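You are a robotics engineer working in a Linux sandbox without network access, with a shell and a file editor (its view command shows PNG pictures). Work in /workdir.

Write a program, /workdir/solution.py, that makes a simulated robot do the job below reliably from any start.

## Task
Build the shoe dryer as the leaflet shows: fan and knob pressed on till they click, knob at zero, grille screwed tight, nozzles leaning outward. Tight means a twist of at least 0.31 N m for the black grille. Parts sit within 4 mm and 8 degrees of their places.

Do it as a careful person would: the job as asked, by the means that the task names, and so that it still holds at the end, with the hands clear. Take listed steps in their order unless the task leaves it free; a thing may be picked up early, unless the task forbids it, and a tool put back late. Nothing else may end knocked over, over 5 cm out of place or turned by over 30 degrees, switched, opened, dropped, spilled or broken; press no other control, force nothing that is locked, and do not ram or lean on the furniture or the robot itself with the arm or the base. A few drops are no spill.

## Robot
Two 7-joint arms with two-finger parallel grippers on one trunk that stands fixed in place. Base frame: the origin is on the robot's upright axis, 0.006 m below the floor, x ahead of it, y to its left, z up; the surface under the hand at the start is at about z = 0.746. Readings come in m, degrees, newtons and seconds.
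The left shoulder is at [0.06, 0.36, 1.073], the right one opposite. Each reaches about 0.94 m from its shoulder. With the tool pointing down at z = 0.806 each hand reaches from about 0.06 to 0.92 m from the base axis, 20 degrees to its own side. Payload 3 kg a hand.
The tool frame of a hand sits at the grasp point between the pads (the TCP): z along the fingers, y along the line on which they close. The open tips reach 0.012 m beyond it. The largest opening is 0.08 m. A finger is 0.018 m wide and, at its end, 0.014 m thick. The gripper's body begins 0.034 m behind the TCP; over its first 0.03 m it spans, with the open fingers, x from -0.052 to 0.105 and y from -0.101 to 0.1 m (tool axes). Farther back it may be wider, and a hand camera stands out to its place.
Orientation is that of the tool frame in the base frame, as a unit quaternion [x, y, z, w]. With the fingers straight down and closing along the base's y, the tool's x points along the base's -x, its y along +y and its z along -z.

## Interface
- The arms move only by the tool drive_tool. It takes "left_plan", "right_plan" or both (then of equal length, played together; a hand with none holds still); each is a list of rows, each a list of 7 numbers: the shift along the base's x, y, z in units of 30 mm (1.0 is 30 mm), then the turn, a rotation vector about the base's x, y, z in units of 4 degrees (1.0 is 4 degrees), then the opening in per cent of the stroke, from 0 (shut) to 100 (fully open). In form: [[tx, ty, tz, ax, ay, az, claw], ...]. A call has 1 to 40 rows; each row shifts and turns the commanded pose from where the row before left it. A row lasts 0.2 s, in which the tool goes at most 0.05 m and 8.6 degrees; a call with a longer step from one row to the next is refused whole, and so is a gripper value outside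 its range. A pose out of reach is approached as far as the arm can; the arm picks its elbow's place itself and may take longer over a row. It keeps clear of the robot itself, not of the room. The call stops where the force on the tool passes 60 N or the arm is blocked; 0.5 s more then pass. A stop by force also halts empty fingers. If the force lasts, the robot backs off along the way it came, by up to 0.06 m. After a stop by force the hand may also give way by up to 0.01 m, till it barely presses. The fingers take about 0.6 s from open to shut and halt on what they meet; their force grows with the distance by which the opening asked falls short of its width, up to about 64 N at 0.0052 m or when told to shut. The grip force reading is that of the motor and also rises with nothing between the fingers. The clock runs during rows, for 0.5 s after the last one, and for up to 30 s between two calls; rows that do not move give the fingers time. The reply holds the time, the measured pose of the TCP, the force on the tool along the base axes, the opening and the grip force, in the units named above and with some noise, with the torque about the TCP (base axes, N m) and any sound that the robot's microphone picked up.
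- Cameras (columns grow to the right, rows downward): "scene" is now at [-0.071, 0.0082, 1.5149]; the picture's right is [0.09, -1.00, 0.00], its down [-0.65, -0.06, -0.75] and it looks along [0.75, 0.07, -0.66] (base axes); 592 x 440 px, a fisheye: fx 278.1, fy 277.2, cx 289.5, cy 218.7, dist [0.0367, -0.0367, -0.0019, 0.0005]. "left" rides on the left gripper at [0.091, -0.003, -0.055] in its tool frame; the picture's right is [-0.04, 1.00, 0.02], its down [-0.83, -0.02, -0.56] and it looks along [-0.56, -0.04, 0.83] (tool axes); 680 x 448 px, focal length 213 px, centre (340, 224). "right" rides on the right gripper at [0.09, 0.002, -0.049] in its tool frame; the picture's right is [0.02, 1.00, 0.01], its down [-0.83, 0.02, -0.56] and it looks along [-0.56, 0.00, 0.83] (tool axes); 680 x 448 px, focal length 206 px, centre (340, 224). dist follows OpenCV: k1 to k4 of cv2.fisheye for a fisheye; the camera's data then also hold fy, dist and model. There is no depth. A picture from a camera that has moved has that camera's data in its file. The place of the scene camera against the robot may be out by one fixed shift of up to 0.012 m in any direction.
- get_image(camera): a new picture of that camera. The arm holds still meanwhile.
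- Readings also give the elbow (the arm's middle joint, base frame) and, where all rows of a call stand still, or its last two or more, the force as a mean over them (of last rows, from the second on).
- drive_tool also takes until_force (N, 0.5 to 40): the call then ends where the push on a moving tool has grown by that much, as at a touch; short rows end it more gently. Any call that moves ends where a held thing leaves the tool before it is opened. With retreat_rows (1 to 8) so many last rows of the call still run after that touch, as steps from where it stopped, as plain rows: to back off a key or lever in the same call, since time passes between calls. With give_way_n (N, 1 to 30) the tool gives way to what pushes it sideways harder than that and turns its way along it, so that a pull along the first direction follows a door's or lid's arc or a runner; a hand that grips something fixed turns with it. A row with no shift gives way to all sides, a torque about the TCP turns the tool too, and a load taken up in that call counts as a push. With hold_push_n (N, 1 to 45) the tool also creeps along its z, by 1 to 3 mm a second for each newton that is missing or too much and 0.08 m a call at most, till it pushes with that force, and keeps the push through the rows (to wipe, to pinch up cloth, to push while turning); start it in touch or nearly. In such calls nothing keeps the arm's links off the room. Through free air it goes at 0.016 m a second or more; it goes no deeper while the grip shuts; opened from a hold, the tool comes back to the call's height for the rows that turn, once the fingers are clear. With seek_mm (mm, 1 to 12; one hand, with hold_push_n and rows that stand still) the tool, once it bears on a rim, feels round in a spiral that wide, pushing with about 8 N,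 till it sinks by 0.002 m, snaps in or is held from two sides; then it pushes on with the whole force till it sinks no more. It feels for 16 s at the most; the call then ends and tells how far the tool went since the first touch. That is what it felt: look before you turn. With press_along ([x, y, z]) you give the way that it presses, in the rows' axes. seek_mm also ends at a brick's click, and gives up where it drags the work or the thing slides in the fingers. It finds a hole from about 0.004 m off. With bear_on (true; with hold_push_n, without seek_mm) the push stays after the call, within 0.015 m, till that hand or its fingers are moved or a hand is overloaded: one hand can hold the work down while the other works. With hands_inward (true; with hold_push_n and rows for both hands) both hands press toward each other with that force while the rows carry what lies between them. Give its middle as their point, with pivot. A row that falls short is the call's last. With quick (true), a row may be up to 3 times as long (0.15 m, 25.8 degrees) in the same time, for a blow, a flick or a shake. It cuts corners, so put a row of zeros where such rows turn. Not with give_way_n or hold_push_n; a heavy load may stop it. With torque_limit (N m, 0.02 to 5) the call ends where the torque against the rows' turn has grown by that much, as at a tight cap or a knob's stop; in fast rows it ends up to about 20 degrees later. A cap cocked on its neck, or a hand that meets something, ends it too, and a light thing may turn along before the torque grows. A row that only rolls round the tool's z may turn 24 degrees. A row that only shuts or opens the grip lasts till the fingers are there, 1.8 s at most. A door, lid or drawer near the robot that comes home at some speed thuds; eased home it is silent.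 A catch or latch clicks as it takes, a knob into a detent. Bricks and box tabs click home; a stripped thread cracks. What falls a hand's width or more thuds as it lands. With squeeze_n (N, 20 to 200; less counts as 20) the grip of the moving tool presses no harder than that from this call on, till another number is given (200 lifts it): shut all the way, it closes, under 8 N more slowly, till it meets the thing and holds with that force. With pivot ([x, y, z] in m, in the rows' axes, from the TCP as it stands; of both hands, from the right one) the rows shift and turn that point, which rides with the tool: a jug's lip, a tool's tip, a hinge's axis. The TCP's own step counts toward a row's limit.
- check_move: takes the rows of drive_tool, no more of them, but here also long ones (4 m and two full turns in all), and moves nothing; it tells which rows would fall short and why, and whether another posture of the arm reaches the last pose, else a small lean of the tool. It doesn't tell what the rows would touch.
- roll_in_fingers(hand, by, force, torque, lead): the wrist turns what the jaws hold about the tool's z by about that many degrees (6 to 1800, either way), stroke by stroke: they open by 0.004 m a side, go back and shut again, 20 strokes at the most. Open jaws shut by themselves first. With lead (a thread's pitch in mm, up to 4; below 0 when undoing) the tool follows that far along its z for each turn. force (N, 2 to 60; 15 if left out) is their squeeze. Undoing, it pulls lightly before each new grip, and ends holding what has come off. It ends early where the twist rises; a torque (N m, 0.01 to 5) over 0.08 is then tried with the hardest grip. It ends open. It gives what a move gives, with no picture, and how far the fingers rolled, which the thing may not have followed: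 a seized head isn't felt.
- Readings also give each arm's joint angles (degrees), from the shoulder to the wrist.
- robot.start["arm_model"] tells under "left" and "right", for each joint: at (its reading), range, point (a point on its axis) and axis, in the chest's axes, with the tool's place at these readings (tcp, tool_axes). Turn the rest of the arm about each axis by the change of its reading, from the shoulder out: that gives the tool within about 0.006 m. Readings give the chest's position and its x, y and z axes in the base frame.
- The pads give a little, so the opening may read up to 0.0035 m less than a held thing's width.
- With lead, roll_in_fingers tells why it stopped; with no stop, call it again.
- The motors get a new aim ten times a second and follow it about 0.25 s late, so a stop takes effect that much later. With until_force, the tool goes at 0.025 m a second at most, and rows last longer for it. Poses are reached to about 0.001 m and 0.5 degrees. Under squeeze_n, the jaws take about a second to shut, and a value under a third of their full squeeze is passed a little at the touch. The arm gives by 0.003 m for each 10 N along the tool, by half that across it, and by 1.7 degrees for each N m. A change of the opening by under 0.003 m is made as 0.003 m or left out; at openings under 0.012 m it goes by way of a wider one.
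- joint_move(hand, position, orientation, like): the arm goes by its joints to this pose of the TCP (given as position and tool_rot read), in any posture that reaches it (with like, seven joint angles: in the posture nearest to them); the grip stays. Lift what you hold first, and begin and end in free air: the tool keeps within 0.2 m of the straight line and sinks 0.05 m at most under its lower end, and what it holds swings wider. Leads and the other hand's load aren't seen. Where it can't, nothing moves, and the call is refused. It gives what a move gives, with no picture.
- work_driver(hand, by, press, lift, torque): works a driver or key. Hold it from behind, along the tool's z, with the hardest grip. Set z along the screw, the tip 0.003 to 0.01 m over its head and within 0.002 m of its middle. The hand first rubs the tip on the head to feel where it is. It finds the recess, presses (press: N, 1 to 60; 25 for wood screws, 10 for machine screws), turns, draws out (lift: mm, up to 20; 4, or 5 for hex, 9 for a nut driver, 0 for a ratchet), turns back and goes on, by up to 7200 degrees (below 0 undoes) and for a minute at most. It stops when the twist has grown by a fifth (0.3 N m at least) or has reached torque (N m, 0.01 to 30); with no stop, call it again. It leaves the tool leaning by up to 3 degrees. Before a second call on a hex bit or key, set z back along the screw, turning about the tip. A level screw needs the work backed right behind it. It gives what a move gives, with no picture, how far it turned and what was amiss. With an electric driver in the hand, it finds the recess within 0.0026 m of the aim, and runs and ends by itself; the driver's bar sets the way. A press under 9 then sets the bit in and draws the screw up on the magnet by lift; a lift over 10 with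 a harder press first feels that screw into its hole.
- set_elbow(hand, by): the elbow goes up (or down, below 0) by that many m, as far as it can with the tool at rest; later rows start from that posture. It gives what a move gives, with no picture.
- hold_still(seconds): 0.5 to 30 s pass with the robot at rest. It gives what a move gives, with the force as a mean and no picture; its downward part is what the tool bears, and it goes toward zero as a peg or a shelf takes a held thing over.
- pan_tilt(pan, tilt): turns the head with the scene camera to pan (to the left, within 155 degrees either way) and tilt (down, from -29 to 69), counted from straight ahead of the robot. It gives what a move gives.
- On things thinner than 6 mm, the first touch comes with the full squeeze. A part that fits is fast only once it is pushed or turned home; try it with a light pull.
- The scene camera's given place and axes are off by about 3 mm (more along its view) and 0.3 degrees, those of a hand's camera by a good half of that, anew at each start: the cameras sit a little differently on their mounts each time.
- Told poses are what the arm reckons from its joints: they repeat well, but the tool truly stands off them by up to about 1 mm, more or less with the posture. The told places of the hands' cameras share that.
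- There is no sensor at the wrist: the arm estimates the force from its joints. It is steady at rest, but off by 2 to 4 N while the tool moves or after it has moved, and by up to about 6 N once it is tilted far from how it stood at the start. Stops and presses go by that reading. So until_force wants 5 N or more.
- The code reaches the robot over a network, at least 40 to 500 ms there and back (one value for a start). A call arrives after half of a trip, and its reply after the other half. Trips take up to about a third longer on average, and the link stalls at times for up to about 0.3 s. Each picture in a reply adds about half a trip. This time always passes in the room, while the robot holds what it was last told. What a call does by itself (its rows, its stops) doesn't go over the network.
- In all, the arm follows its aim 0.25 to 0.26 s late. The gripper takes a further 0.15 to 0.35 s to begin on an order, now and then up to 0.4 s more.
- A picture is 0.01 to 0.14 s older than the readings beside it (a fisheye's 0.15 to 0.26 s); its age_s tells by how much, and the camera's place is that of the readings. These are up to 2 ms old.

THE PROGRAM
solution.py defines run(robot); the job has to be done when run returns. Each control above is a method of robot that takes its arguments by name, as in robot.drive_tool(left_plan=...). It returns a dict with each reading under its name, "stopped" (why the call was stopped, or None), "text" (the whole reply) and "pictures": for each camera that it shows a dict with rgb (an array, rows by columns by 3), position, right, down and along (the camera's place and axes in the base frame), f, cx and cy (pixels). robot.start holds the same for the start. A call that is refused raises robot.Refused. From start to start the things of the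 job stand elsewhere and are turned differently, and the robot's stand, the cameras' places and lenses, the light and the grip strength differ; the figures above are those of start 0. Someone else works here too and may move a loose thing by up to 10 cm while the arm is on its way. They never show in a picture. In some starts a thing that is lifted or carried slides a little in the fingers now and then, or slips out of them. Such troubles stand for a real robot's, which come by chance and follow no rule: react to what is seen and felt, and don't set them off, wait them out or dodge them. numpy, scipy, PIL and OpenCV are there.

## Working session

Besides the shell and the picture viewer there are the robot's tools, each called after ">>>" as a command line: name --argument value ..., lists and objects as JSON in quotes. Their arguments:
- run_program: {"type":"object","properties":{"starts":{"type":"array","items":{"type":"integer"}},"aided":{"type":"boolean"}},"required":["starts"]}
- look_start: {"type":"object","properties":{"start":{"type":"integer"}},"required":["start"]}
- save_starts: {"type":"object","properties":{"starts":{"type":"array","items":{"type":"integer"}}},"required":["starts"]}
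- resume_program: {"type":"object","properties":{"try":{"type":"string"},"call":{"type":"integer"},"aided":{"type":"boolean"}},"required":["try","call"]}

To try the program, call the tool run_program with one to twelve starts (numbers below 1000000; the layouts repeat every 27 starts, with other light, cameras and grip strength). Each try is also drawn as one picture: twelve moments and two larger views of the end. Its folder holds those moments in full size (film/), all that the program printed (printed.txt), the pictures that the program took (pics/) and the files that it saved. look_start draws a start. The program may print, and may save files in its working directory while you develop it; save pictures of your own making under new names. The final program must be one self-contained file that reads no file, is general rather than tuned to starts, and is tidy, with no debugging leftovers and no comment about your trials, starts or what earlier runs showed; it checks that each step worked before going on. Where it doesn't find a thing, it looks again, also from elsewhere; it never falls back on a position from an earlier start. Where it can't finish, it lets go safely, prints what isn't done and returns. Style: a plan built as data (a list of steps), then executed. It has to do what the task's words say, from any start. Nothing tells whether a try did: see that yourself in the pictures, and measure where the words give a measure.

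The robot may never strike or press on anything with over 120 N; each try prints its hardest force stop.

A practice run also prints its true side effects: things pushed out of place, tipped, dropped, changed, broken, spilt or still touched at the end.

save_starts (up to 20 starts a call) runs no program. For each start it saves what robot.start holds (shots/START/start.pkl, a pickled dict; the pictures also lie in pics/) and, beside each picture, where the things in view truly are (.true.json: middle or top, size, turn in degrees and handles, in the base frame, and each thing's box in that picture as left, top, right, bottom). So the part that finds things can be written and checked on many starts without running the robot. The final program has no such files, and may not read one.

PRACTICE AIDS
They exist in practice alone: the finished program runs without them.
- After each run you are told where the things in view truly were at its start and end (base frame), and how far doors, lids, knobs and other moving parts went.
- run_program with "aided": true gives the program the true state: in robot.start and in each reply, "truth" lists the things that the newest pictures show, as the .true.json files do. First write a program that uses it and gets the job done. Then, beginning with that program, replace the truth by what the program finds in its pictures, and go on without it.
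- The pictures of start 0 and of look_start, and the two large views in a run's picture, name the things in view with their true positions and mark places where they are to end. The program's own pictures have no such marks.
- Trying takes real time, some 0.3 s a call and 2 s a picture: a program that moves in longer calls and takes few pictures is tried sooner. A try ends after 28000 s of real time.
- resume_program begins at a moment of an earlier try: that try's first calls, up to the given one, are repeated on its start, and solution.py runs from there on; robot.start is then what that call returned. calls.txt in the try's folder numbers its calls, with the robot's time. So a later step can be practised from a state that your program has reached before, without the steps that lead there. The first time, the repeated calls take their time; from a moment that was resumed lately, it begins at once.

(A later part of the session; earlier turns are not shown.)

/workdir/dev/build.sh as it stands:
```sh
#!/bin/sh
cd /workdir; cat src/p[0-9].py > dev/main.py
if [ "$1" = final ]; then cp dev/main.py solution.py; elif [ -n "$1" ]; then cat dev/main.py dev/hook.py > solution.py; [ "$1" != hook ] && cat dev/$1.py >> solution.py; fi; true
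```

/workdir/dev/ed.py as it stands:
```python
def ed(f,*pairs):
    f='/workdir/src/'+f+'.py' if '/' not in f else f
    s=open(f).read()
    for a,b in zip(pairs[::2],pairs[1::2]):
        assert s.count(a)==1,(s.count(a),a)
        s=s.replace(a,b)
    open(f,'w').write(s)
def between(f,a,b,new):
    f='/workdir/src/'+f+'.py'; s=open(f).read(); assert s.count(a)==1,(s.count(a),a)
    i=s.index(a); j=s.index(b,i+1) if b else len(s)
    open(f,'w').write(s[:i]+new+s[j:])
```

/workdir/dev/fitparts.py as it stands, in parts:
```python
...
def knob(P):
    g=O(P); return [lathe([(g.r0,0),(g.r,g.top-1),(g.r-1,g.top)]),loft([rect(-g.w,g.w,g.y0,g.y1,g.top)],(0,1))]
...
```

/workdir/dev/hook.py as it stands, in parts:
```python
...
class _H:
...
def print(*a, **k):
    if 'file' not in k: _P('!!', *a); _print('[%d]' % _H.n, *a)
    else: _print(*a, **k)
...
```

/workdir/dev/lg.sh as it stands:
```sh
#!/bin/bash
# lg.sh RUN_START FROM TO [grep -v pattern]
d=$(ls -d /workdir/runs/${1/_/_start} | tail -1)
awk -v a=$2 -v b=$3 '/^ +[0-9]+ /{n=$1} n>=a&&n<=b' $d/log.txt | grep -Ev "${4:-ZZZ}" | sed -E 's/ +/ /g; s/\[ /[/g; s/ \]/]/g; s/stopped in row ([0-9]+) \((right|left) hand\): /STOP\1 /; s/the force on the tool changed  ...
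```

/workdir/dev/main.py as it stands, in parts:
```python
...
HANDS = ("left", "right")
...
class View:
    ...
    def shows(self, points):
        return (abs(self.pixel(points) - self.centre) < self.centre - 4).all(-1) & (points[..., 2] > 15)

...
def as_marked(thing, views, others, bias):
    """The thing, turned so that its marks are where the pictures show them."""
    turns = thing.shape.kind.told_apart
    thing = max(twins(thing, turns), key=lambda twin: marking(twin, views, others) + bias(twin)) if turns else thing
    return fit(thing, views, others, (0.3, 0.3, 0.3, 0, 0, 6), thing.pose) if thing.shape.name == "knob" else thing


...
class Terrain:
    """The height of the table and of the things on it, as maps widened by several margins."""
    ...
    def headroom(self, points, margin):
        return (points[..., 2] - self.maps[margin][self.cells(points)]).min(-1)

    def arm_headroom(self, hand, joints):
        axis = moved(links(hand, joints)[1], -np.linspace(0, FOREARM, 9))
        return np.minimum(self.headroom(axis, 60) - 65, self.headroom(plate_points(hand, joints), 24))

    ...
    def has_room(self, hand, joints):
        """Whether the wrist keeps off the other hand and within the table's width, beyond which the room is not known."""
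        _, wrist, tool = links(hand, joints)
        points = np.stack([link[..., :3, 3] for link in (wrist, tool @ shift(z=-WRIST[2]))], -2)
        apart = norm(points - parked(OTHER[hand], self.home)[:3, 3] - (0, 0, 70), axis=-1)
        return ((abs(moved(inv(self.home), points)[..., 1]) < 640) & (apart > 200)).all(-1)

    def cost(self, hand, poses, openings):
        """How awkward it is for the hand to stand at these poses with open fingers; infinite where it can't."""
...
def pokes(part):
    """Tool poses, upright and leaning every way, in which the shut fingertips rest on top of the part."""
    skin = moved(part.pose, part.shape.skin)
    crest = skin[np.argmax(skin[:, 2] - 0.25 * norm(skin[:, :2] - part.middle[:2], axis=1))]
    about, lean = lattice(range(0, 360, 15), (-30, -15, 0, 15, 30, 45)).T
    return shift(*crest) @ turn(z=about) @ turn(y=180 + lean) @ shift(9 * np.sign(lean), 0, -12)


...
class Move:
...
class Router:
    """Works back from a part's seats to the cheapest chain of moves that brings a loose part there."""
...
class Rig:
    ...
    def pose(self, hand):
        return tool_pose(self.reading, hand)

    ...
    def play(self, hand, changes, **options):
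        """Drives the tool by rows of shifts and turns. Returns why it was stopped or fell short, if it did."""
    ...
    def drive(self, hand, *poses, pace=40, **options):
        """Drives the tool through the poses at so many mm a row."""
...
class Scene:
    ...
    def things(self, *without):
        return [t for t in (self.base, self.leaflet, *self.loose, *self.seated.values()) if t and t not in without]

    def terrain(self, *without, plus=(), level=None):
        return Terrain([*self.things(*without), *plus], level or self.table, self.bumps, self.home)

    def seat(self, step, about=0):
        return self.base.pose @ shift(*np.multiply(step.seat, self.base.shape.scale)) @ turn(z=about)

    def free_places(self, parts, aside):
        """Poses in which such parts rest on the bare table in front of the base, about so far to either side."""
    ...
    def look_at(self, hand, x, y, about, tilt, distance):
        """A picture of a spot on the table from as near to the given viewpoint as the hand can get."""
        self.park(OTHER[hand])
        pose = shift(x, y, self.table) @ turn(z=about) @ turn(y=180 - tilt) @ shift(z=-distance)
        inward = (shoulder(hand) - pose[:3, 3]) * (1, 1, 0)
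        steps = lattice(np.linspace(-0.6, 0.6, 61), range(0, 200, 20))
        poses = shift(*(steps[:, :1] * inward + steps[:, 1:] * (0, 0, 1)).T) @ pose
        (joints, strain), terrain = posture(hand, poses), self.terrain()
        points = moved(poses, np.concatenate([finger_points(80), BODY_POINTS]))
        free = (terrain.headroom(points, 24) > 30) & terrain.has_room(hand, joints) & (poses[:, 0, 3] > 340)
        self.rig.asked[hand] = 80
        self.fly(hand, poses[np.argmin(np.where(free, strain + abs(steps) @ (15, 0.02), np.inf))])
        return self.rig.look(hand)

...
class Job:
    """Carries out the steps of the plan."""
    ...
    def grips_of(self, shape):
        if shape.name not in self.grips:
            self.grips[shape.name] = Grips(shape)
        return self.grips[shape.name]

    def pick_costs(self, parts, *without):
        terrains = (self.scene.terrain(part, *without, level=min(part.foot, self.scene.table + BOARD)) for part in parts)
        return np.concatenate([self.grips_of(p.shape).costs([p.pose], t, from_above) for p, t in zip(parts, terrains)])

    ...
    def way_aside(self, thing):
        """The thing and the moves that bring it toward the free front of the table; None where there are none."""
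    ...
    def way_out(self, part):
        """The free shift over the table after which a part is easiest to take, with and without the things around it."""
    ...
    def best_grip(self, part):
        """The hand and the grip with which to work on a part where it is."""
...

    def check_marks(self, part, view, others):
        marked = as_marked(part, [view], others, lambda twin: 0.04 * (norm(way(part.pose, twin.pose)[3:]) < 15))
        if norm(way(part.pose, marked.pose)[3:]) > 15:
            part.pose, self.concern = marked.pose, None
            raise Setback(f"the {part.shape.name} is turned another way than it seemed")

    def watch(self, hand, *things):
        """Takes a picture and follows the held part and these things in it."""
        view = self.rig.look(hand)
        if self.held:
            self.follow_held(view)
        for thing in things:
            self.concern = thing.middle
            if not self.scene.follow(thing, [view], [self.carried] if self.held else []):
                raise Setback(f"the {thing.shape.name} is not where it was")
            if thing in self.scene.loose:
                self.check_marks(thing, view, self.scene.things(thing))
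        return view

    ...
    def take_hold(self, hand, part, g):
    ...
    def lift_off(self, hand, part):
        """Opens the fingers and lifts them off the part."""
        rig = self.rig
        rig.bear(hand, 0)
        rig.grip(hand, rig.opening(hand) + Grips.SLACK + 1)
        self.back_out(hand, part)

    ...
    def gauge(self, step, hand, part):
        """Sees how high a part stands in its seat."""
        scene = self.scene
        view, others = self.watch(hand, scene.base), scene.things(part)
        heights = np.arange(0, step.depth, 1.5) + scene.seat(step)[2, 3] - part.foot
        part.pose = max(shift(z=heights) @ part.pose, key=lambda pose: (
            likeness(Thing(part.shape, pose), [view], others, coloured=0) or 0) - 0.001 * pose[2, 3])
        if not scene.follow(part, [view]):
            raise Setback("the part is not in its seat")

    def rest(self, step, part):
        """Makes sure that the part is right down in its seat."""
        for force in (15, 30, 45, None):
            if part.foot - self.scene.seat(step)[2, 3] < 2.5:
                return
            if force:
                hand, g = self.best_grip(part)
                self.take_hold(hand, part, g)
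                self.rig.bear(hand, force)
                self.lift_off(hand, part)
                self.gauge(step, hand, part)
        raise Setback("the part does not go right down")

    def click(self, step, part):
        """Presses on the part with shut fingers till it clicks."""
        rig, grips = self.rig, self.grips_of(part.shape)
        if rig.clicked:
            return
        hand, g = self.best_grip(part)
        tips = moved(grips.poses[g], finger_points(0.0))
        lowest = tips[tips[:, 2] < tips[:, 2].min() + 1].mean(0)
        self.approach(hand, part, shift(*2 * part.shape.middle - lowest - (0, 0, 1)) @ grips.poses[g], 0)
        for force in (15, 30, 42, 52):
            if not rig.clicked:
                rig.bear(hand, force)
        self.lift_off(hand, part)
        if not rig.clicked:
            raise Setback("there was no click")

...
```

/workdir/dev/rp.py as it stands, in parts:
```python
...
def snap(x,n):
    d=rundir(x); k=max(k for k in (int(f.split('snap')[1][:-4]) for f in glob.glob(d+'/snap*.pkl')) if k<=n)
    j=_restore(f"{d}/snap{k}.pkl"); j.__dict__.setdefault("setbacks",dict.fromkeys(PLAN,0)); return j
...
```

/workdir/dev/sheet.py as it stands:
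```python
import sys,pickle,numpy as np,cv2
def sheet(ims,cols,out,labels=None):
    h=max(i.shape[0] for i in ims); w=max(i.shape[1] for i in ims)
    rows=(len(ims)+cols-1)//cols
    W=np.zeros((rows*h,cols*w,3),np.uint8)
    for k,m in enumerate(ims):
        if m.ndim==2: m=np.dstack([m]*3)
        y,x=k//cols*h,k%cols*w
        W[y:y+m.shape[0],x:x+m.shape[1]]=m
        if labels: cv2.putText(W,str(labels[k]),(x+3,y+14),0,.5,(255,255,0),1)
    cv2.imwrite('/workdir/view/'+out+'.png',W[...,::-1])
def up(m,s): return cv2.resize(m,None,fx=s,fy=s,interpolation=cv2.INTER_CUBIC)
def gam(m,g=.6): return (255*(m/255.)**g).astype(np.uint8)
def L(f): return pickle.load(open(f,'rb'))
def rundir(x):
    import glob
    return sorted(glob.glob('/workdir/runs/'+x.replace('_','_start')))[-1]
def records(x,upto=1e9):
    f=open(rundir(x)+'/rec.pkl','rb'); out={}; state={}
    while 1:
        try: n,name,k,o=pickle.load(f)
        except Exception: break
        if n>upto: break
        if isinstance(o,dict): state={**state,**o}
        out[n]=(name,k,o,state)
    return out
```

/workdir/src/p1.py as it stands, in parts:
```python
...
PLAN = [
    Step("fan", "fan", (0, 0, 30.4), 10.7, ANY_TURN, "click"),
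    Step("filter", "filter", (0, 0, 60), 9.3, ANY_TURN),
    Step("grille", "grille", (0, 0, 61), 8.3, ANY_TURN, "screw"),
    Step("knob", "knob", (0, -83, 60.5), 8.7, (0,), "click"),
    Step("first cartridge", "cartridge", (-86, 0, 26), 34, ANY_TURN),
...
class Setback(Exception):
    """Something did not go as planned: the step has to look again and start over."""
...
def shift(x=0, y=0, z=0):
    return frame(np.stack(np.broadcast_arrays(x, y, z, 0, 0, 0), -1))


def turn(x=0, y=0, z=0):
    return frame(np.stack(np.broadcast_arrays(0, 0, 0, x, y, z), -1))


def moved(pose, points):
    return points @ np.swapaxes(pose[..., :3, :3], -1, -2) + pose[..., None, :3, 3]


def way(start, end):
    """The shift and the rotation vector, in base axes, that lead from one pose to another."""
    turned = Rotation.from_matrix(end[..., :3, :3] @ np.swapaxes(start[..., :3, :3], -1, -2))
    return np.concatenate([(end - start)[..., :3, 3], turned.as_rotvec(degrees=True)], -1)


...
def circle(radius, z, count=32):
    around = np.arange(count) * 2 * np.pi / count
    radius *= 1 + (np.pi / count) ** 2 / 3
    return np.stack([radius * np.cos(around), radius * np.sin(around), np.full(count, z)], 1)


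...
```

View /workdir/view/a.png

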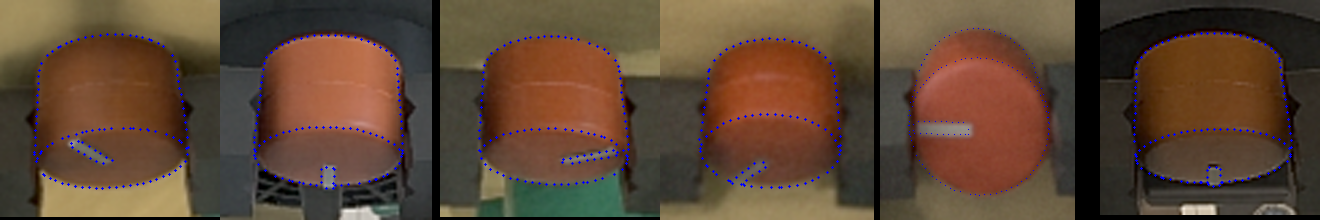

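```bash
cd /workdir/dev; python3 - <<'E'
from ed import *
between('p4','    def check_marks(','    def watch(','''    def check_marks(self, part, view, others):
        before, part.pose = part.pose, as_marked(part, [view], others, lambda twin: 0.04 * (twin is part)).pose
        if norm(way(before, part.pose)[3:]) > 22:
            self.concern = None
            raise Setback(f"the {part.shape.name} is turned another way than it seemed")

''')
ed('p4','''            raise Setback("the part is not in its seat")
''','''            raise Setback("the part is not in its seat")
        if step.kind == "knob":
            self.check_marks(part, view, others)

    def set_pointer(self, step, knob):
        """Turns the knob in its seat till it points as the leaflet shows."""
        for allowed in (4, 4, 7):
            error = way(knob.pose, self.scene.seat(step, step.turns[0]))[5]
            if abs(error) < allowed:
                return
            hand, g = self.best_grip(knob)
            self.take_hold(hand, knob, g)
            grip = inv(knob.pose) @ self.rig.pose(hand)
            self.rig.drive(hand, knob.pose @ turn(z=error) @ grip, torque_limit=0.3)
            knob.pose = self.rig.pose(hand) @ inv(grip)
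            self.lift_off(hand, knob)
            self.gauge(step, hand, knob)
        raise Setback("the knob does not point at zero")
''',
'''        if rig.clicked:
            return
''','''        if step.kind == "knob":
            self.set_pointer(step, part)
        if rig.clicked:
            return
''')
E
cat > r.py <<'E'
_H.resume='/workdir/runs/038_start32/snap462.pkl'
def _prep(self, step, setbacks):
    k=self.scene.seated['knob']; self.gauge(PLAN[3],'left',k); self.set_pointer(PLAN[3],k); raise SystemExit
Job.prepare = _prep
E
./build.sh r; W=190 ./lg.sh 038_53 533 546 | head -30; grep -n "ROUTE\|^!!\|search long" ../runs/038_start51/log.txt | cut -d: -f2- | cut -c1-130 | sed -n 9,45p
```

```text
 533 t714 R fly/travel/drive 4 [116.2 66.5 31.4] -> [456.3 -243.9 1121.4] F [-0.8 -1.5 0.6] Tz -0.08 w79.8 E6
 534 t716 R fly/travel/drive 5 [124.8 96.2 -22.1] -> [581.3 -148.9 1099.8] F [-0.7 -0.5 0.4] Tz -0.05 w79.8 E1
 535 t718 R fly/travel/drive 4 [88.8 101.8 -75.5] -> [669.9 -46.3 1023.9] F [-1.2 -0.5 1.3] Tz -0.15 w79.8 E3
 536 img right look_around/look_at/look
 537 t721 R fly/travel/drive 10 [-36.2 51.4 -32.9] -> [633.7 5.2 991.] F [-0.2 -0.4 1.4] Tz -0.08 w79.8 E22
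 538 img right look_around/look_at/look
 539 t723 R fly/travel/drive 4 [51.6 29.1 18.3] -> [684.9 34.3 1009.2] F [0. -0.1 -0.4] Tz -0.06 w79.8 E28
 540 t724 R fly/travel/drive 4 [33.5 18.2 33.6] -> [718.7 52. 1042.9] F [-1.2 -0.1 0.6] Tz -0.14 w79.8 E16
 541 t726 R fly/travel/drive 5 [0.6 -2.3 -60.3] -> [718.8 49.6 982.5] F [-0.3 -0.7 2.1] Tz -0.05 w79.8 E12
 542 t727 R travel/reach/drive 3 [6.8 5.4 -71.9] -> [741.5 61.6 961.9] F [-0.3 0.6 2.6] Tz -0.11 w79.8 E17 stops so far: 1, the hardest at 84 N STOP3 the force on the tool passed its limit a
!! second low nozzle: the right arm stopped: STOP3 the force on the tool passed its limit at 84 N (the readings are from after the stop); the commanded pose is now the measured one
 543 t729 R fly/travel/drive 3 [-6.4 -4.4 63.4] -> [732.8 56. 1025.3] F [0.9 0.2 1.2] Tz -0.13 w79.8 E19 stops so far: 1, the hardest at 84 N
 544 t730 R fly/travel/drive 3 [-10.2 -74.9 47.2] -> [722.2 -18.8 1073.2] F [1.8 0.1 1.4] Tz -0.17 w79.8 E36 stops so far: 1, the hardest at 84 N
 545 t732 R fly/travel/drive 4 [-63.1 -90.8 70.6] -> [659.4 -109.6 1143.5] F [-0.2 -1.4 1.8] Tz -0.09 w79.8 E32 stops so far: 1, the hardest at 84 N
 546 t734 R fly/travel/drive 4 [-97. -85.9 27.9] -> [561.6 -194.7 1171.3] F [-1.3 -0.3 0.7] Tz -0.08 w79.8 E86 stops so far: 1, the hardest at 84 N
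  ROUTE cartridge [866.9 -32.3 780.9] pick right g72 lean50 set_down right g72 lean50
  ROUTE cartridge [397.9 258.4 773.3] pick left g68 lean10 insert left g68 lean10
  ROUTE long duct [828.7  57.  825.3] pick left g17 lean10 insert left g17 lean10
!! second long duct: no hand can bring the part to its seat
      search long duct (array([887.4, 240.4, 763.3]), 'err [ 0.4 -0.6  0.3] yaw 0 tilt 90.0/90')
!! second long duct: no hand can bring the part to its seat
      search long duct (array([887.6, 240.3, 763. ]), 'err [ 0.6 -0.7  0. ] yaw 0 tilt 90.0/90')
!! second long duct: no hand can bring the part to its seat
      search long duct (array([887.6, 240.2, 762.8]), 'err [ 0.6 -0.8 -0.2] yaw 0 tilt 90.0/90')
!! second long duct: no hand can bring the part to its seat
      search long duct (array([887.5, 240.3, 763.2]), 'err [ 0.5 -0.7  0.2] yaw 0 tilt 90.0/90')
!! second long duct: no hand can bring the part to its seat
      search long duct (array([887.4, 240.4, 763.3]), 'err [ 0.4 -0.6  0.3] yaw 0 tilt 90.0/90')
!! second long duct: no hand can bring the part to its seat
      search long duct (array([887.4, 240.4, 763.3]), 'err [ 0.4 -0.6  0.3] yaw 0 tilt 90.0/90')
!! second long duct: no hand can bring the part to its seat
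      search long duct (array([887.4, 240.4, 763.4]), 'err [ 0.4 -0.6  0.4] yaw 0 tilt 90.0/90')
!! second long duct: no hand can bring the part to its seat
      search long duct (array([887.4, 240.6, 763.2]), 'err [ 0.4 -0.4  0.2] yaw 0 tilt 90.0/90')
!! second long duct: no hand can bring the part to its seat
      search long duct (array([887. , 240.4, 764.1]), 'err [ 0.  -0.6  1.1] yaw 0 tilt 90.0/90')
  ROUTE long duct [887.  240.4 764.1] drag left g81 lean170
  ROUTE base [665.  305.4 790.7] draw left g161 lean0
  ROUTE base [624.7 300.1 790.9] draw right g146 lean0
  ROUTE long duct [835.9 241.  763.6] pick left g726 lean15 set_down left g726 lean75
  ROUTE long duct [371.6 249.8 817.2] pick left g62 lean10 insert left g62 lean10
  ROUTE nozzle [718.4 707.2 807.9] pick left g51 lean5 insert left g51 lean5
  ROUTE nozzle [642.2 649.9 808.1] pick left g50 lean0 insert left g50 lean0
  ROUTE short duct [743.1  51.2 796.2] pick left g156 lean0 insert left g156 lean0
  ROUTE short duct [717.  133.4 796.4] pick right g470 lean15 insert right g470 lean15
  ROUTE nozzle [669.7 522.8 807.5] pick left g555 lean36 insert left g555 lean36
  ROUTE nozzle [733.5 552.1 808. ] pick left g53 lean15 insert left g53 lean15
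!! The shoe dryer is built.
!! time 1416.6 cpu 217
```

>>> resume_program --try "038_start32" --call 462 --aided true

```text
start 32: the program ran to its end; ended at 742 s after 1 calls; force stops 0; side effects: none; picture: runs/039_start32/film.png
truly, at the start (base frame, m): shoe dryer base middle [0.736, 0.021, 0.781], turned -77.0 degrees; short black duct middle [0.834, -0.142, 0.788], turned -127.0 degrees; teal nozzle middle [0.767, 0.47, 0.8], turned 72.0 degrees; short black duct middle [0.844, -0.418, 0.754], turned 28.0 degrees; teal nozzle middle [0.667, 0.414, 0.8], turned 13.0 degrees; long white duct middle [0.87, -0.264, 0.818], turned -120.0 degrees; teal nozzle middle [0.77, 0.355, 0.8], turned -41.0 degrees; long white duct middle [0.934, -0.326, 0.818], turned 19.0 degrees; teal nozzle middle [0.683, 0.269, 0.8], turned -66.0 degrees; yellow charcoal cartridge middle [0.941, -0.192, 0.773], turned 120.0 degrees; yellow charcoal cartridge middle [0.72, -0.342, 0.773], turned -77.0 degrees; blue filter middle [0.536, 0.347, 0.756], turned 114.0 degrees; white fan wheel middle [0.724, -0.229, 0.762], turned -77.0 degrees; black grille middle [0.594, 0.2, 0.765], turned 173.0 degrees; orange timer knob middle [0.603, 0.415, 0.757], turned -13.0 degrees; nozzle board middle [0.672, 0.324, 0.75], turned -68.0 degrees
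truly, at the end (base frame, m): shoe dryer base middle [0.691, 0.011, 0.781], turned -76.0 degrees; short black duct middle [0.834, -0.142, 0.788], turned -127.0 degrees; teal nozzle middle [0.767, 0.47, 0.8], turned 72.0 degrees; short black duct middle [0.844, -0.418, 0.754], turned 28.0 degrees; teal nozzle middle [0.667, 0.414, 0.8], turned 13.0 degrees; long white duct middle [0.87, -0.264, 0.818], turned -120.0 degrees; teal nozzle middle [0.77, 0.355, 0.8], turned -41.0 degrees; long white duct middle [0.934, -0.326, 0.818], turned 19.0 degrees; teal nozzle middle [0.683, 0.269, 0.8], turned -66.0 degrees; yellow charcoal cartridge middle [0.72, -0.342, 0.773], turned -77.0 degrees; blue filter middle [0.691, 0.012, 0.808], turned 71.0 degrees; black grille middle [0.691, 0.011, 0.817], turned 58.0 degrees; orange timer knob middle [0.611, -0.008, 0.809], turned -63.0 degrees; duct board middle [0.81, -0.249, 0.75], turned -77.0 degrees; nozzle board middle [0.672, 0.324, 0.75], turned -68.0 degrees
```

```bash
cd /workdir/dev; python3 - <<'E'
from ed import *
ed('p4','''        free = (terrain.headroom(points, 24) > 30) & terrain.has_room(hand, joints) & (poses[:, 0, 3] > 340)
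''','''        clearance = np.minimum(terrain.headroom(points, 60), terrain.arm_headroom(hand, joints))
        free = (clearance > 30) & terrain.has_room(hand, joints) & (poses[:, 0, 3] > 340)
''')
E
sed -i "s/'left',k/min(HANDS,key=lambda h:norm(self.rig.pose(h)[:3,3]-k.middle)),k/" r.py; ./build.sh r; cat > t9.py <<'E'
from rp import *
x='038_51'
p=[t for t in snap(x,370).scene.loose if t.shape.name=='long duct' and t.top<800][0]
j=snap(x,380); sc=j.scene; p.shape=sc.shapes['long duct']; sc.loose.append(p); part=p; scene=sc
print(sc.leaflet.pose[:3,3],p.foot,p.top,sc.table,p.pose)
terrains = scene.terrain(part, level=part.foot), Terrain(filter(None, [scene.leaflet]), part.foot, home=scene.home)
offsets = np.concatenate([np.zeros((1, 3)), *(circle(length, 0, 16) for length in (30, 50, 70, 100))])
swept = moved(part.pose, part.shape.skin[:300]) + np.multiply.outer((0.25, 0.5, 0.75, 1), offsets[:, None])
hr=terrains[0].headroom(swept, 6).min(0)
costs = [j.grips_of(part.shape).costs(shift(*offsets.T) @ part.pose, t, from_above).min((1, 2)) for t in terrains]
tools=pokes(p); T=sc.terrain(p)
for o,h,a,b in zip(offsets,hr,*costs):
    if o[0]<-1 and h>-3: print(o,round(h),round(a,1),round(b,1),[round(sum(T.cost(hand, at @ tools, np.zeros(len(tools))) for at in (np.eye(4), shift(*o))).min(),1) for hand in HANDS])
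print(j.way_out(p))
E
python3 t9.py
```

```text
[830.25 529.7  754.02] 749.6404877487113 776.7657883984796 749.4636000780571 [[ -1.     0.     0.01 886.56]
 [  0.01  -0.     1.   172.62]
 [  0.     1.     0.   763.2 ]
 [  0.     0.     0.     1.  ]]
[-30.39   0.     0.  ] 0 inf inf [np.float64(2.2), np.float64(inf)]
[-28.07 -11.63   0.  ] 0 inf inf [np.float64(2.2), np.float64(inf)]
[-21.49 -21.49   0.  ] 0 inf inf [np.float64(2.3), np.float64(inf)]
[-11.63 -28.07   0.  ] 0 inf inf [np.float64(1.3), np.float64(inf)]
[-50.64   0.     0.  ] 0 inf 0.3 [np.float64(inf), np.float64(inf)]
[-46.79 -19.38   0.  ] 0 inf 0.5 [np.float64(3.2), np.float64(inf)]
[-35.81 -35.81   0.  ] 0 inf 1.5 [np.float64(3.2), np.float64(inf)]
[-19.38 -46.79   0.  ] 0 inf inf [np.float64(1.8), np.float64(inf)]
[-70.9   0.    0. ] 0 inf 0.2 [np.float64(inf), np.float64(inf)]
[-65.5  -27.13   0.  ] 0 inf 0.2 [np.float64(inf), np.float64(inf)]
[-50.13 -50.13   0.  ] 0 inf 0.3 [np.float64(2.4), np.float64(inf)]
[-27.13 -65.5    0.  ] 0 inf inf [np.float64(1.8), np.float64(inf)]
[-71.62 -71.62   0.  ] 0 inf 0.2 [np.float64(inf), np.float64(inf)]
[-38.76 -93.58   0.  ] 0 inf 1.2 [np.float64(2.1), np.float64(inf)]
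[-50.64   0.     0.  ]
```

>>> resume_program --try "038_start32" --call 462 --aided true

```text
start 32: the program ran to its end; ended at 779 s after 40 calls; force stops 0; side effects: none; picture: runs/040_start32/film.png
truly, at the start (base frame, m): shoe dryer base middle [0.736, 0.021, 0.781], turned -77.0 degrees; short black duct middle [0.834, -0.142, 0.788], turned -127.0 degrees; teal nozzle middle [0.767, 0.47, 0.8], turned 72.0 degrees; short black duct middle [0.844, -0.418, 0.754], turned 28.0 degrees; teal nozzle middle [0.667, 0.414, 0.8], turned 13.0 degrees; long white duct middle [0.87, -0.264, 0.818], turned -120.0 degrees; teal nozzle middle [0.77, 0.355, 0.8], turned -41.0 degrees; long white duct middle [0.934, -0.326, 0.818], turned 19.0 degrees; teal nozzle middle [0.683, 0.269, 0.8], turned -66.0 degrees; yellow charcoal cartridge middle [0.941, -0.192, 0.773], turned 120.0 degrees; yellow charcoal cartridge middle [0.72, -0.342, 0.773], turned -77.0 degrees; blue filter middle [0.536, 0.347, 0.756], turned 114.0 degrees; white fan wheel middle [0.724, -0.229, 0.762], turned -77.0 degrees; black grille middle [0.594, 0.2, 0.765], turned 173.0 degrees; orange timer knob middle [0.603, 0.415, 0.757], turned -13.0 degrees; nozzle board middle [0.672, 0.324, 0.75], turned -68.0 degrees
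truly, at the end (base frame, m): shoe dryer base middle [0.691, 0.011, 0.781], turned -76.0 degrees; short black duct middle [0.834, -0.142, 0.788], turned -127.0 degrees; teal nozzle middle [0.767, 0.47, 0.8], turned 72.0 degrees; short black duct middle [0.844, -0.418, 0.754], turned 28.0 degrees; teal nozzle middle [0.667, 0.414, 0.8], turned 13.0 degrees; long white duct middle [0.87, -0.264, 0.818], turned -120.0 degrees; teal nozzle middle [0.77, 0.355, 0.8], turned -41.0 degrees; long white duct middle [0.934, -0.326, 0.818], turned 19.0 degrees; teal nozzle middle [0.683, 0.269, 0.8], turned -66.0 degrees; yellow charcoal cartridge middle [0.941, -0.192, 0.773], turned 120.0 degrees; yellow charcoal cartridge middle [0.72, -0.342, 0.773], turned -77.0 degrees; blue filter middle [0.691, 0.012, 0.808], turned 71.0 degrees; black grille middle [0.691, 0.011, 0.817], turned 58.0 degrees; orange timer knob middle [0.611, -0.008, 0.809], turned -76.0 degrees; duct board middle [0.81, -0.249, 0.75], turned -77.0 degrees; nozzle board middle [0.672, 0.324, 0.75], turned -68.0 degrees
[501] first cartridge: the knob does not point at zero
```

```bash
cd /workdir/dev; W=170 ./lg.sh 040_32 462 505 | grep "follow knob\|set_pointer/drive\|gauge"
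```

```text
 463 img right gauge/watch/look
 follow knob 0.69 [-0. -0.1 -0.7 -0. 0.1 0.1] err [0.5 0.3 -0.7] yaw -13 tilt 0.1/0 
 gauge -0.7
 follow knob 0.76 [-0. 0. -0. -0.1 0.1 0.2] err [0.6 0.5 -0.7] yaw -1 tilt 0.2/0 
 follow knob 0.75 [0. -0. 0.1 -0.2 0.3 0.2] err [0.7 0.6 -0.3] yaw -0 tilt 0.6/0 
 473 t752 R set_pointer/drive 2 [-0.2 -0.2 -0.1] torque_limit=0.3 -> [611.6 -7.7 816.9] F [-2. -0.2 -0.6] Tz -0.07 w26.6 E32 STOP2 the torque grew by the amount asked; th
 476 img right gauge/watch/look
 follow knob 0.76 [-0. -0. -0.9 0. -0. 0.2] err [0.2 0.7 -0.4] yaw -1 tilt 0.4/0 
 gauge -0.9
 follow knob 0.76 [0. 0. 0.1 -0. 0. -0.1] err [0.4 0.2 -0.4] yaw -1 tilt 0.4/0 
 follow knob 0.77 [0. 0. 0.1 -0.1 0.4 0.2] err [0.3 0.4 -0.4] yaw -0 tilt 0.9/0 
 485 t764 R set_pointer/drive 2 [-0.1 -0.2 -0.] torque_limit=0.3 -> [611.5 -8. 816.8] F [-1.5 -1.1 0.5] Tz 0.05 w26.6 E30 STOP2 the torque grew by the amount asked; the c
 488 img right gauge/watch/look
 follow knob 0.74 [-0. -0. -1. 0. 0. -0.1] err [0.6 0.3 -0.6] yaw -0 tilt 0.9/0 
 gauge -1.0
 follow knob 0.77 [0. -0. -0.1 -0. -0. 0.] err [0.5 0.3 -0.7] yaw -1 tilt 0.9/0 
 follow knob 0.76 [0. 0. 0.3 -0.1 0.3 0.3] err [0.4 0. -0.4] yaw -0 tilt 1.2/0 
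 498 t776 R set_pointer/drive 2 [0. 0.1 0.2] torque_limit=0.3 -> [611.8 -7.8 817.2] F [-0.4 -1.2 0.3] Tz 0.03 w26.6 E27
 501 img right gauge/watch/look
 follow knob 0.77 [-0. -0. -1. -0. 0.1 0.1] err [0.6 0.3 -0.6] yaw -0 tilt 1.2/0 
 gauge -1.0
 502 img right gauge/watch/look
 follow knob 0.76 [-0.1 -0. -1.1 -0. 0.1 -0.1] err [0.7 0.4 -0.7] yaw -0 tilt 1.3/0 
 gauge -1.1
```

```bash
cd /workdir/dev; python3 - <<'E'
from ed import *
between('p4','    def set_pointer(','    def rest(','''    def set_pointer(self, step, knob):
        """Turns the knob in its seat till it points as the leaflet shows."""
        for tries_left in (3, 2, 1, 0):
            error = way(knob.pose, self.scene.seat(step, step.turns[0]))[5]
            if abs(error) < 7 - tries_left:
                return
            if tries_left:
                hand, g = self.best_grip(knob)
                self.take_hold(hand, knob, g)
                grip = inv(knob.pose) @ self.rig.pose(hand)
                poses = knob.pose @ turn(z=np.linspace(0, error, 12)) @ grip
                self.rig.play(hand, way(poses[:-1], poses[1:]), torque_limit=0.4)
                knob.pose = self.rig.pose(hand) @ inv(grip)
                self.lift_off(hand, knob)
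                self.gauge(step, hand, knob)
        raise Setback("the knob does not point at zero")

''')
between('p4','    def way_aside(','    def best_grip(','''    def way_aside(self, thing):
        """The thing and the moves that bring it toward the free front of the table; None where there are none."""
        if self.aside.count(thing) > 1:
            return None
        picks = self.pick_costs([thing])[0]
        stranded = picks.min() == np.inf and thing.top < self.scene.table + 50
        moves = self.by_dragging(thing) if stranded else self.by_grip(thing, picks)
        self.aside += [thing] * bool(moves)
        return moves and (thing, moves)

    def by_grip(self, thing, picks):
        scene, grips = self.scene, self.grips_of(thing.shape)
        if thing is scene.base:
            place = shift(*-45 * scene.home[:3, 0]) @ thing.pose
            blocked = Terrain(scene.loose, scene.table).headroom(moved(place, thing.shape.skin), 2) < 0
            total = np.where(blocked or place[0, 3] < scene.home[0, 3] - 110, np.inf, picks + grips.askew)
            h, g = np.unravel_index(total.argmin(), total.shape)
            moves = [Move("draw", HANDS[h], g, place)]
        else:
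            router = Router(grips, "set_down", scene.free_places([thing], 150), scene.terrain())
            total = picks + router.cost
            h, g = np.unravel_index(total.argmin(), total.shape)
            moves = [Move("pick", HANDS[h], g, thing.pose), *router.chain[h, g]]
        return moves if total.min() < np.inf else None

    def by_dragging(self, part):
        """The drag after which a part is easiest to take, be it with the things around it or once they are gone."""
        scene, tools = self.scene, pokes(part)
        terrains = scene.terrain(part, level=part.foot), scene.terrain(*scene.things(scene.leaflet), level=part.foot)
        offsets = np.concatenate([np.zeros((1, 3)), *(circle(length, 0, 16) for length in (30, 50, 70, 100))])
        swept = moved(part.pose, part.shape.skin[:300]) + np.multiply.outer((0.25, 0.5, 0.75, 1), offsets[:, None])
        offsets = offsets[(terrains[0].headroom(swept, 2).min(0) > -3) | ~offsets.any(1)]
        picks = [self.grips_of(part.shape).costs(shift(*offsets.T) @ part.pose, t, from_above).min((1, 2)) for t in terrains]
        costs = np.minimum(picks, 12).sum(0) + norm(offsets, axis=1) / 100
        for offset in offsets[np.argsort(costs)[:(costs < costs[0]).sum()]]:
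            total = 5 * tools[:, 2, 2] + [sum(terrains[0].cost(hand, at, np.zeros(len(at))) for at in (tools, shift(*offset) @ tools))
                                          for hand in HANDS]
            if total.min() < np.inf:
                h, g = np.unravel_index(total.argmin(), total.shape)
                return [Move("drag", HANDS[h], g, shift(*offset) @ part.pose)]
        return None

''')
E
./build.sh; sed -i 's/print(j.way_out(p))/print(j.way_aside(p)[1])/' t9.py; python3 t9.py | tail -4; grep -n "ROUTE\|^!!" ../runs/038_start32/log.txt | cut -d: -f2- | cut -c1-130 | head -22;  W=170 ./lg.sh 038_35 0 60 | grep "search\|img\|!!" | head -30;  W=170 ./lg.sh 038_50 268 274; W=170 ./lg.sh 038_50 428 436 | tail -12
```

```text
[Move(action='drag', hand='left', grip=np.int64(81), place=array([[ -1.  ,   0.  ,   0.01, 839.77],
       [  0.01,  -0.  ,   1.  , 153.24],
       [  0.  ,   1.  ,   0.  , 763.2 ],
       [  0.  ,   0.  ,   0.  ,   1.  ]]))]
  ROUTE base [736.1  21.2 782.1] draw left g109 lean0
  ROUTE fan [ 724.  -228.   762.1] pick right g110 lean0 insert right g110 lean0
!! fan: the fan is not where it was
  ROUTE fan [ 732.3 -282.7  762.5] pick right g195 lean0 insert right g195 lean0
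!! fan: the part has left the fingers
  ROUTE fan [ 734.9 -248.   762.2] pick right g42 lean0 insert right g42 lean0
  ROUTE filter [536.4 347.5 756.4] pick left g41 lean10 insert left g41 lean10
  ROUTE grille [594.  199.8 765.3] pick right g35 lean40 insert right g35 lean40
!! grille: the grille is not where it was
  ROUTE grille [593.3 199.7 764.1] pick right g16 lean45 insert right g16 lean45
  ROUTE knob [602.8 415.  757.3] pick left g411 lean20 set_down left g411 lean20
  ROUTE knob [442.2 -48.7 748.8] pick left g125 lean0 insert left g125 lean0
  ROUTE cartridge [ 719.7 -341.2  773.5] pick right g121 lean0 insert right g121 lean0
  ROUTE long duct [ 870.2 -263.3  818. ] pick right g140 lean10 set_down right g140 lean10
  ROUTE cartridge [ 940.7 -192.1  773. ] pick right g17 lean40 set_down right g17 lean40
  ROUTE cartridge [472.8 -42.4 764.5] pick left g310 lean0 insert left g310 lean0
  ROUTE long duct [438.6 103.5 809.6] pick left g19 lean0 insert left g19 lean0
  ROUTE long duct [ 934.  -325.3  818.8] pick right g14 lean25 insert right g14 lean25
  ROUTE nozzle [682.5 269.1 799.8] pick left g160 lean25 insert left g160 lean25
  ROUTE nozzle [766.7 469.7 799.5] pick left g46 lean0 insert left g46 lean0
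  ROUTE short duct [ 834.  -141.6  788.4] pick right g76 lean55 insert right g76 lean55
  ROUTE short duct [ 843.7 -416.7  755.7] pick right g511 lean40 set_down right g511 lean50
 7 img left survey/overview/look
 8 img right survey/overview/look
 search base (array([696.3, 5.6, 768.9]), 'err [8.3 4.6 -6.1] yaw -0 tilt 0.0/0')
 search leaflet (array([952.1, 182.7, 877.3]), '')
 15 img left survey/look_at/look
 18 img left survey/look_at/look
 22 img left survey/look_at/look
 25 img left survey/look_at/look
 28 img left survey/look_at/look
 31 img left survey/look_at/look
 40 img right survey/look_at/look
 43 img right survey/look_at/look
 47 img right survey/look_at/look
 50 img right survey/look_at/look
 53 img right survey/look_at/look
 56 img right survey/look_at/look
!! fan: the pictures do not agree on the base
 268 t410 R approach/reach/drive 1 [-1.2 0.3 -9.3] -> [814.3 -89.5 799.7] F [-2.1 -2. 26.7] Tz -0.07 w34.3 E6
 269 t411 R approach/reach/drive 1 [-1.1 -0.3 -8.9] -> [814.8 -89.4 799.5] F [-1.1 -2.2 37.6] Tz -0.09 w34.3 E6
 270 t412 R approach/lower/drive 7 [-1.6 -0.4 -33.4] until_force=6 -> [817. -90. 800.5] F [-1.7 -2. 4.] Tz -0.01 w34.3 E3 STOP3 force
 short 34.4
 271 t413 R approach/lower/drive 7 [-3.8 0.2 -34.4] until_force=6 -> [817.1 -90.1 800.9] F [-1.8 -1.2 0.9] Tz -0.06 w34.3 E4 STOP3 force
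 short 34.8
 272 img right approach/watch/look
 follow cartridge 0.59 [0.6 0.3 -0.5 0.3 0.1 2.1] err [0.2 1.9 -2.2] yaw -0 tilt 89.5/90 
 273 t414 R take_hold/back_out/drive 1 [0. 0. 6.7] -> [816.6 -89.7 806.2] F [-0.4 -0.9 -0.9] Tz -0.29 w34.3 E4
!! second cartridge: the fingers met something on the way down
== STEP second cartridge 1 call 273 t 414.1 cpu 105
 274 t416 R fly/travel/drive 6 [-0.4 0.3 128.8] -> [816.1 -90.1 935.2] F [-2.1 1.2 -0.2] Tz -0.04 w34.3 E3
 428 t638 L approach/reach/drive 1 [-0.5 -0.2 -17.2] -> [373.4 341.2 802.7] F [1.2 -1. -2.1] Tz 0.11 w36.7 E20
 429 t640 L approach/lower/drive 7 [0.1 0. -32.5] until_force=6 -> [374.1 341. 770.4] F [0.4 1. -1.5] Tz 0.08 w36.7 E26
 short 0.3
 430 img left approach/watch/look
 follow long duct 0.55 [-2.3 3.1 -0.1 0.1 -0.1 -0.] err [14.9 -16.7 -2.4] yaw -37 tilt 89.9/90 
 431 t641 L take_hold/reach/drive 1 [-2.4 3.1 -0.2] -> [371.8 343.9 770.5] F [0.2 0.5 -3.8] Tz 0.07 w36.7 E26
 433 t644 L take_hold/close_on/grip 1 [0. 0. 0.] -> [371.6 343.9 770.4] F [0.3 0.4 -3.7] Tz 0.08 w0.0 E26
 434 t645 L take_hold/close_on/grip 1 [0. 0. 0.] -> [371.6 343.9 770.4] F [0.4 0.6 -3.8] Tz 0.08 w37.1 E26
 435 t647 L take_hold/back_out/drive 5 [-0. -0.2 49.2] -> [371.6 344.5 820.1] F [-0.2 -1. -1.7] Tz -0.26 w37.1 E16
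!! first long duct: the fingers did not close on the part
== STEP first long duct 1 call 435 t 646.8 cpu 124
 436 t648 L fly/travel/drive 5 [-0. 0.4 118.2] -> [371.9 345.2 938.2] F [0.6 -1.3 -3.9] Tz -0.1 w37.1 E5
```

```bash
cd /workdir/dev; cat > r.py <<'E'
_H.resume='/workdir/runs/037_start27/snap203.pkl'
_pr = Job.prepare
def _prep(self, step, setbacks):
    if step.name!='knob': raise SystemExit
    _pr(self, step, max(1,setbacks))
Job.prepare = _prep
E
./build.sh r
```

```text
(no output)
```

>>> resume_program --try "037_start27" --call 203 --aided true

```text
start 27: the program ran to its end; ended at 717 s after 225 calls; force stops 0; side effects: none; picture: runs/041_start27/film.png
truly, at the start (base frame, m): shoe dryer base middle [0.605, 0.126, 0.786], turned -1.0 degrees; short black duct middle [0.718, -0.31, 0.793], turned -126.0 degrees; teal nozzle middle [0.831, 0.438, 0.804], turned 87.0 degrees; short black duct middle [0.732, -0.187, 0.793], turned -42.0 degrees; teal nozzle middle [0.753, 0.442, 0.804], turned 87.0 degrees; long white duct middle [0.794, -0.222, 0.822], turned -140.0 degrees; teal nozzle middle [0.825, 0.323, 0.804], turned -93.0 degrees; long white duct middle [0.724, -0.1, 0.822], turned 145.0 degrees; teal nozzle middle [0.748, 0.327, 0.804], turned -93.0 degrees; yellow charcoal cartridge middle [0.754, -0.117, 0.778], turned -77.0 degrees; yellow charcoal cartridge middle [0.546, -0.256, 0.778], turned -95.0 degrees; blue filter middle [0.564, 0.471, 0.761], turned 45.0 degrees; white fan wheel middle [0.585, -0.151, 0.767], turned -95.0 degrees; black grille middle [0.513, 0.366, 0.767], turned 63.0 degrees; orange timer knob middle [0.685, 0.492, 0.762], turned 46.0 degrees; duct board middle [0.659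, -0.197, 0.755], turned -95.0 degrees
truly, at the end (base frame, m): shoe dryer base middle [0.526, 0.13, 0.786], turned -1.0 degrees; teal nozzle middle [0.834, 0.439, 0.804], turned 87.0 degrees; teal nozzle middle [0.756, 0.442, 0.804], turned 87.0 degrees; long white duct middle [0.794, -0.222, 0.822], turned -140.0 degrees; teal nozzle middle [0.829, 0.324, 0.804], turned -92.0 degrees; teal nozzle middle [0.332, -0.018, 0.796], turned -60.0 degrees; blue filter middle [0.527, 0.13, 0.812], turned 7.0 degrees; black grille middle [0.526, 0.13, 0.821], turned -63.0 degrees; orange timer knob middle [0.333, 0.323, 0.754], turned -75.0 degrees; nozzle board middle [0.707, 0.386, 0.755], turned -92.0 degrees
[310] knob: the part has left the fingers
[335] knob: the fingers met something on the way down
[364] knob: the fingers met something on the way down
[379] knob: no hand can bring the part to its seat
[406] knob: the fingers met something on the way down
[408] withdrawing: the right arm stopped: out of reach
[410] knob: the right arm stopped: out of reach
[412] withdrawing: the right arm stopped: out of reach
[414] knob: the right arm stopped: out of reach
[416] withdrawing: the right arm stopped: out of reach
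[418] knob: the right arm stopped: out of reach
[420] withdrawing: the right arm stopped: out of reach
[422] knob: the right arm stopped: out of reach
[424] withdrawing: the right arm stopped: out of reach
[426] knob: the right arm stopped: out of reach
[428] withdrawing: the right arm stopped: out of reach
[428] Not done: knob, first cartridge, second cartridge, first long duct, second long duct, first high nozzle, second high nozzle, first short duct, second short duct, first low nozzle, second low nozzle
[428] time 717.2 cpu 77
```

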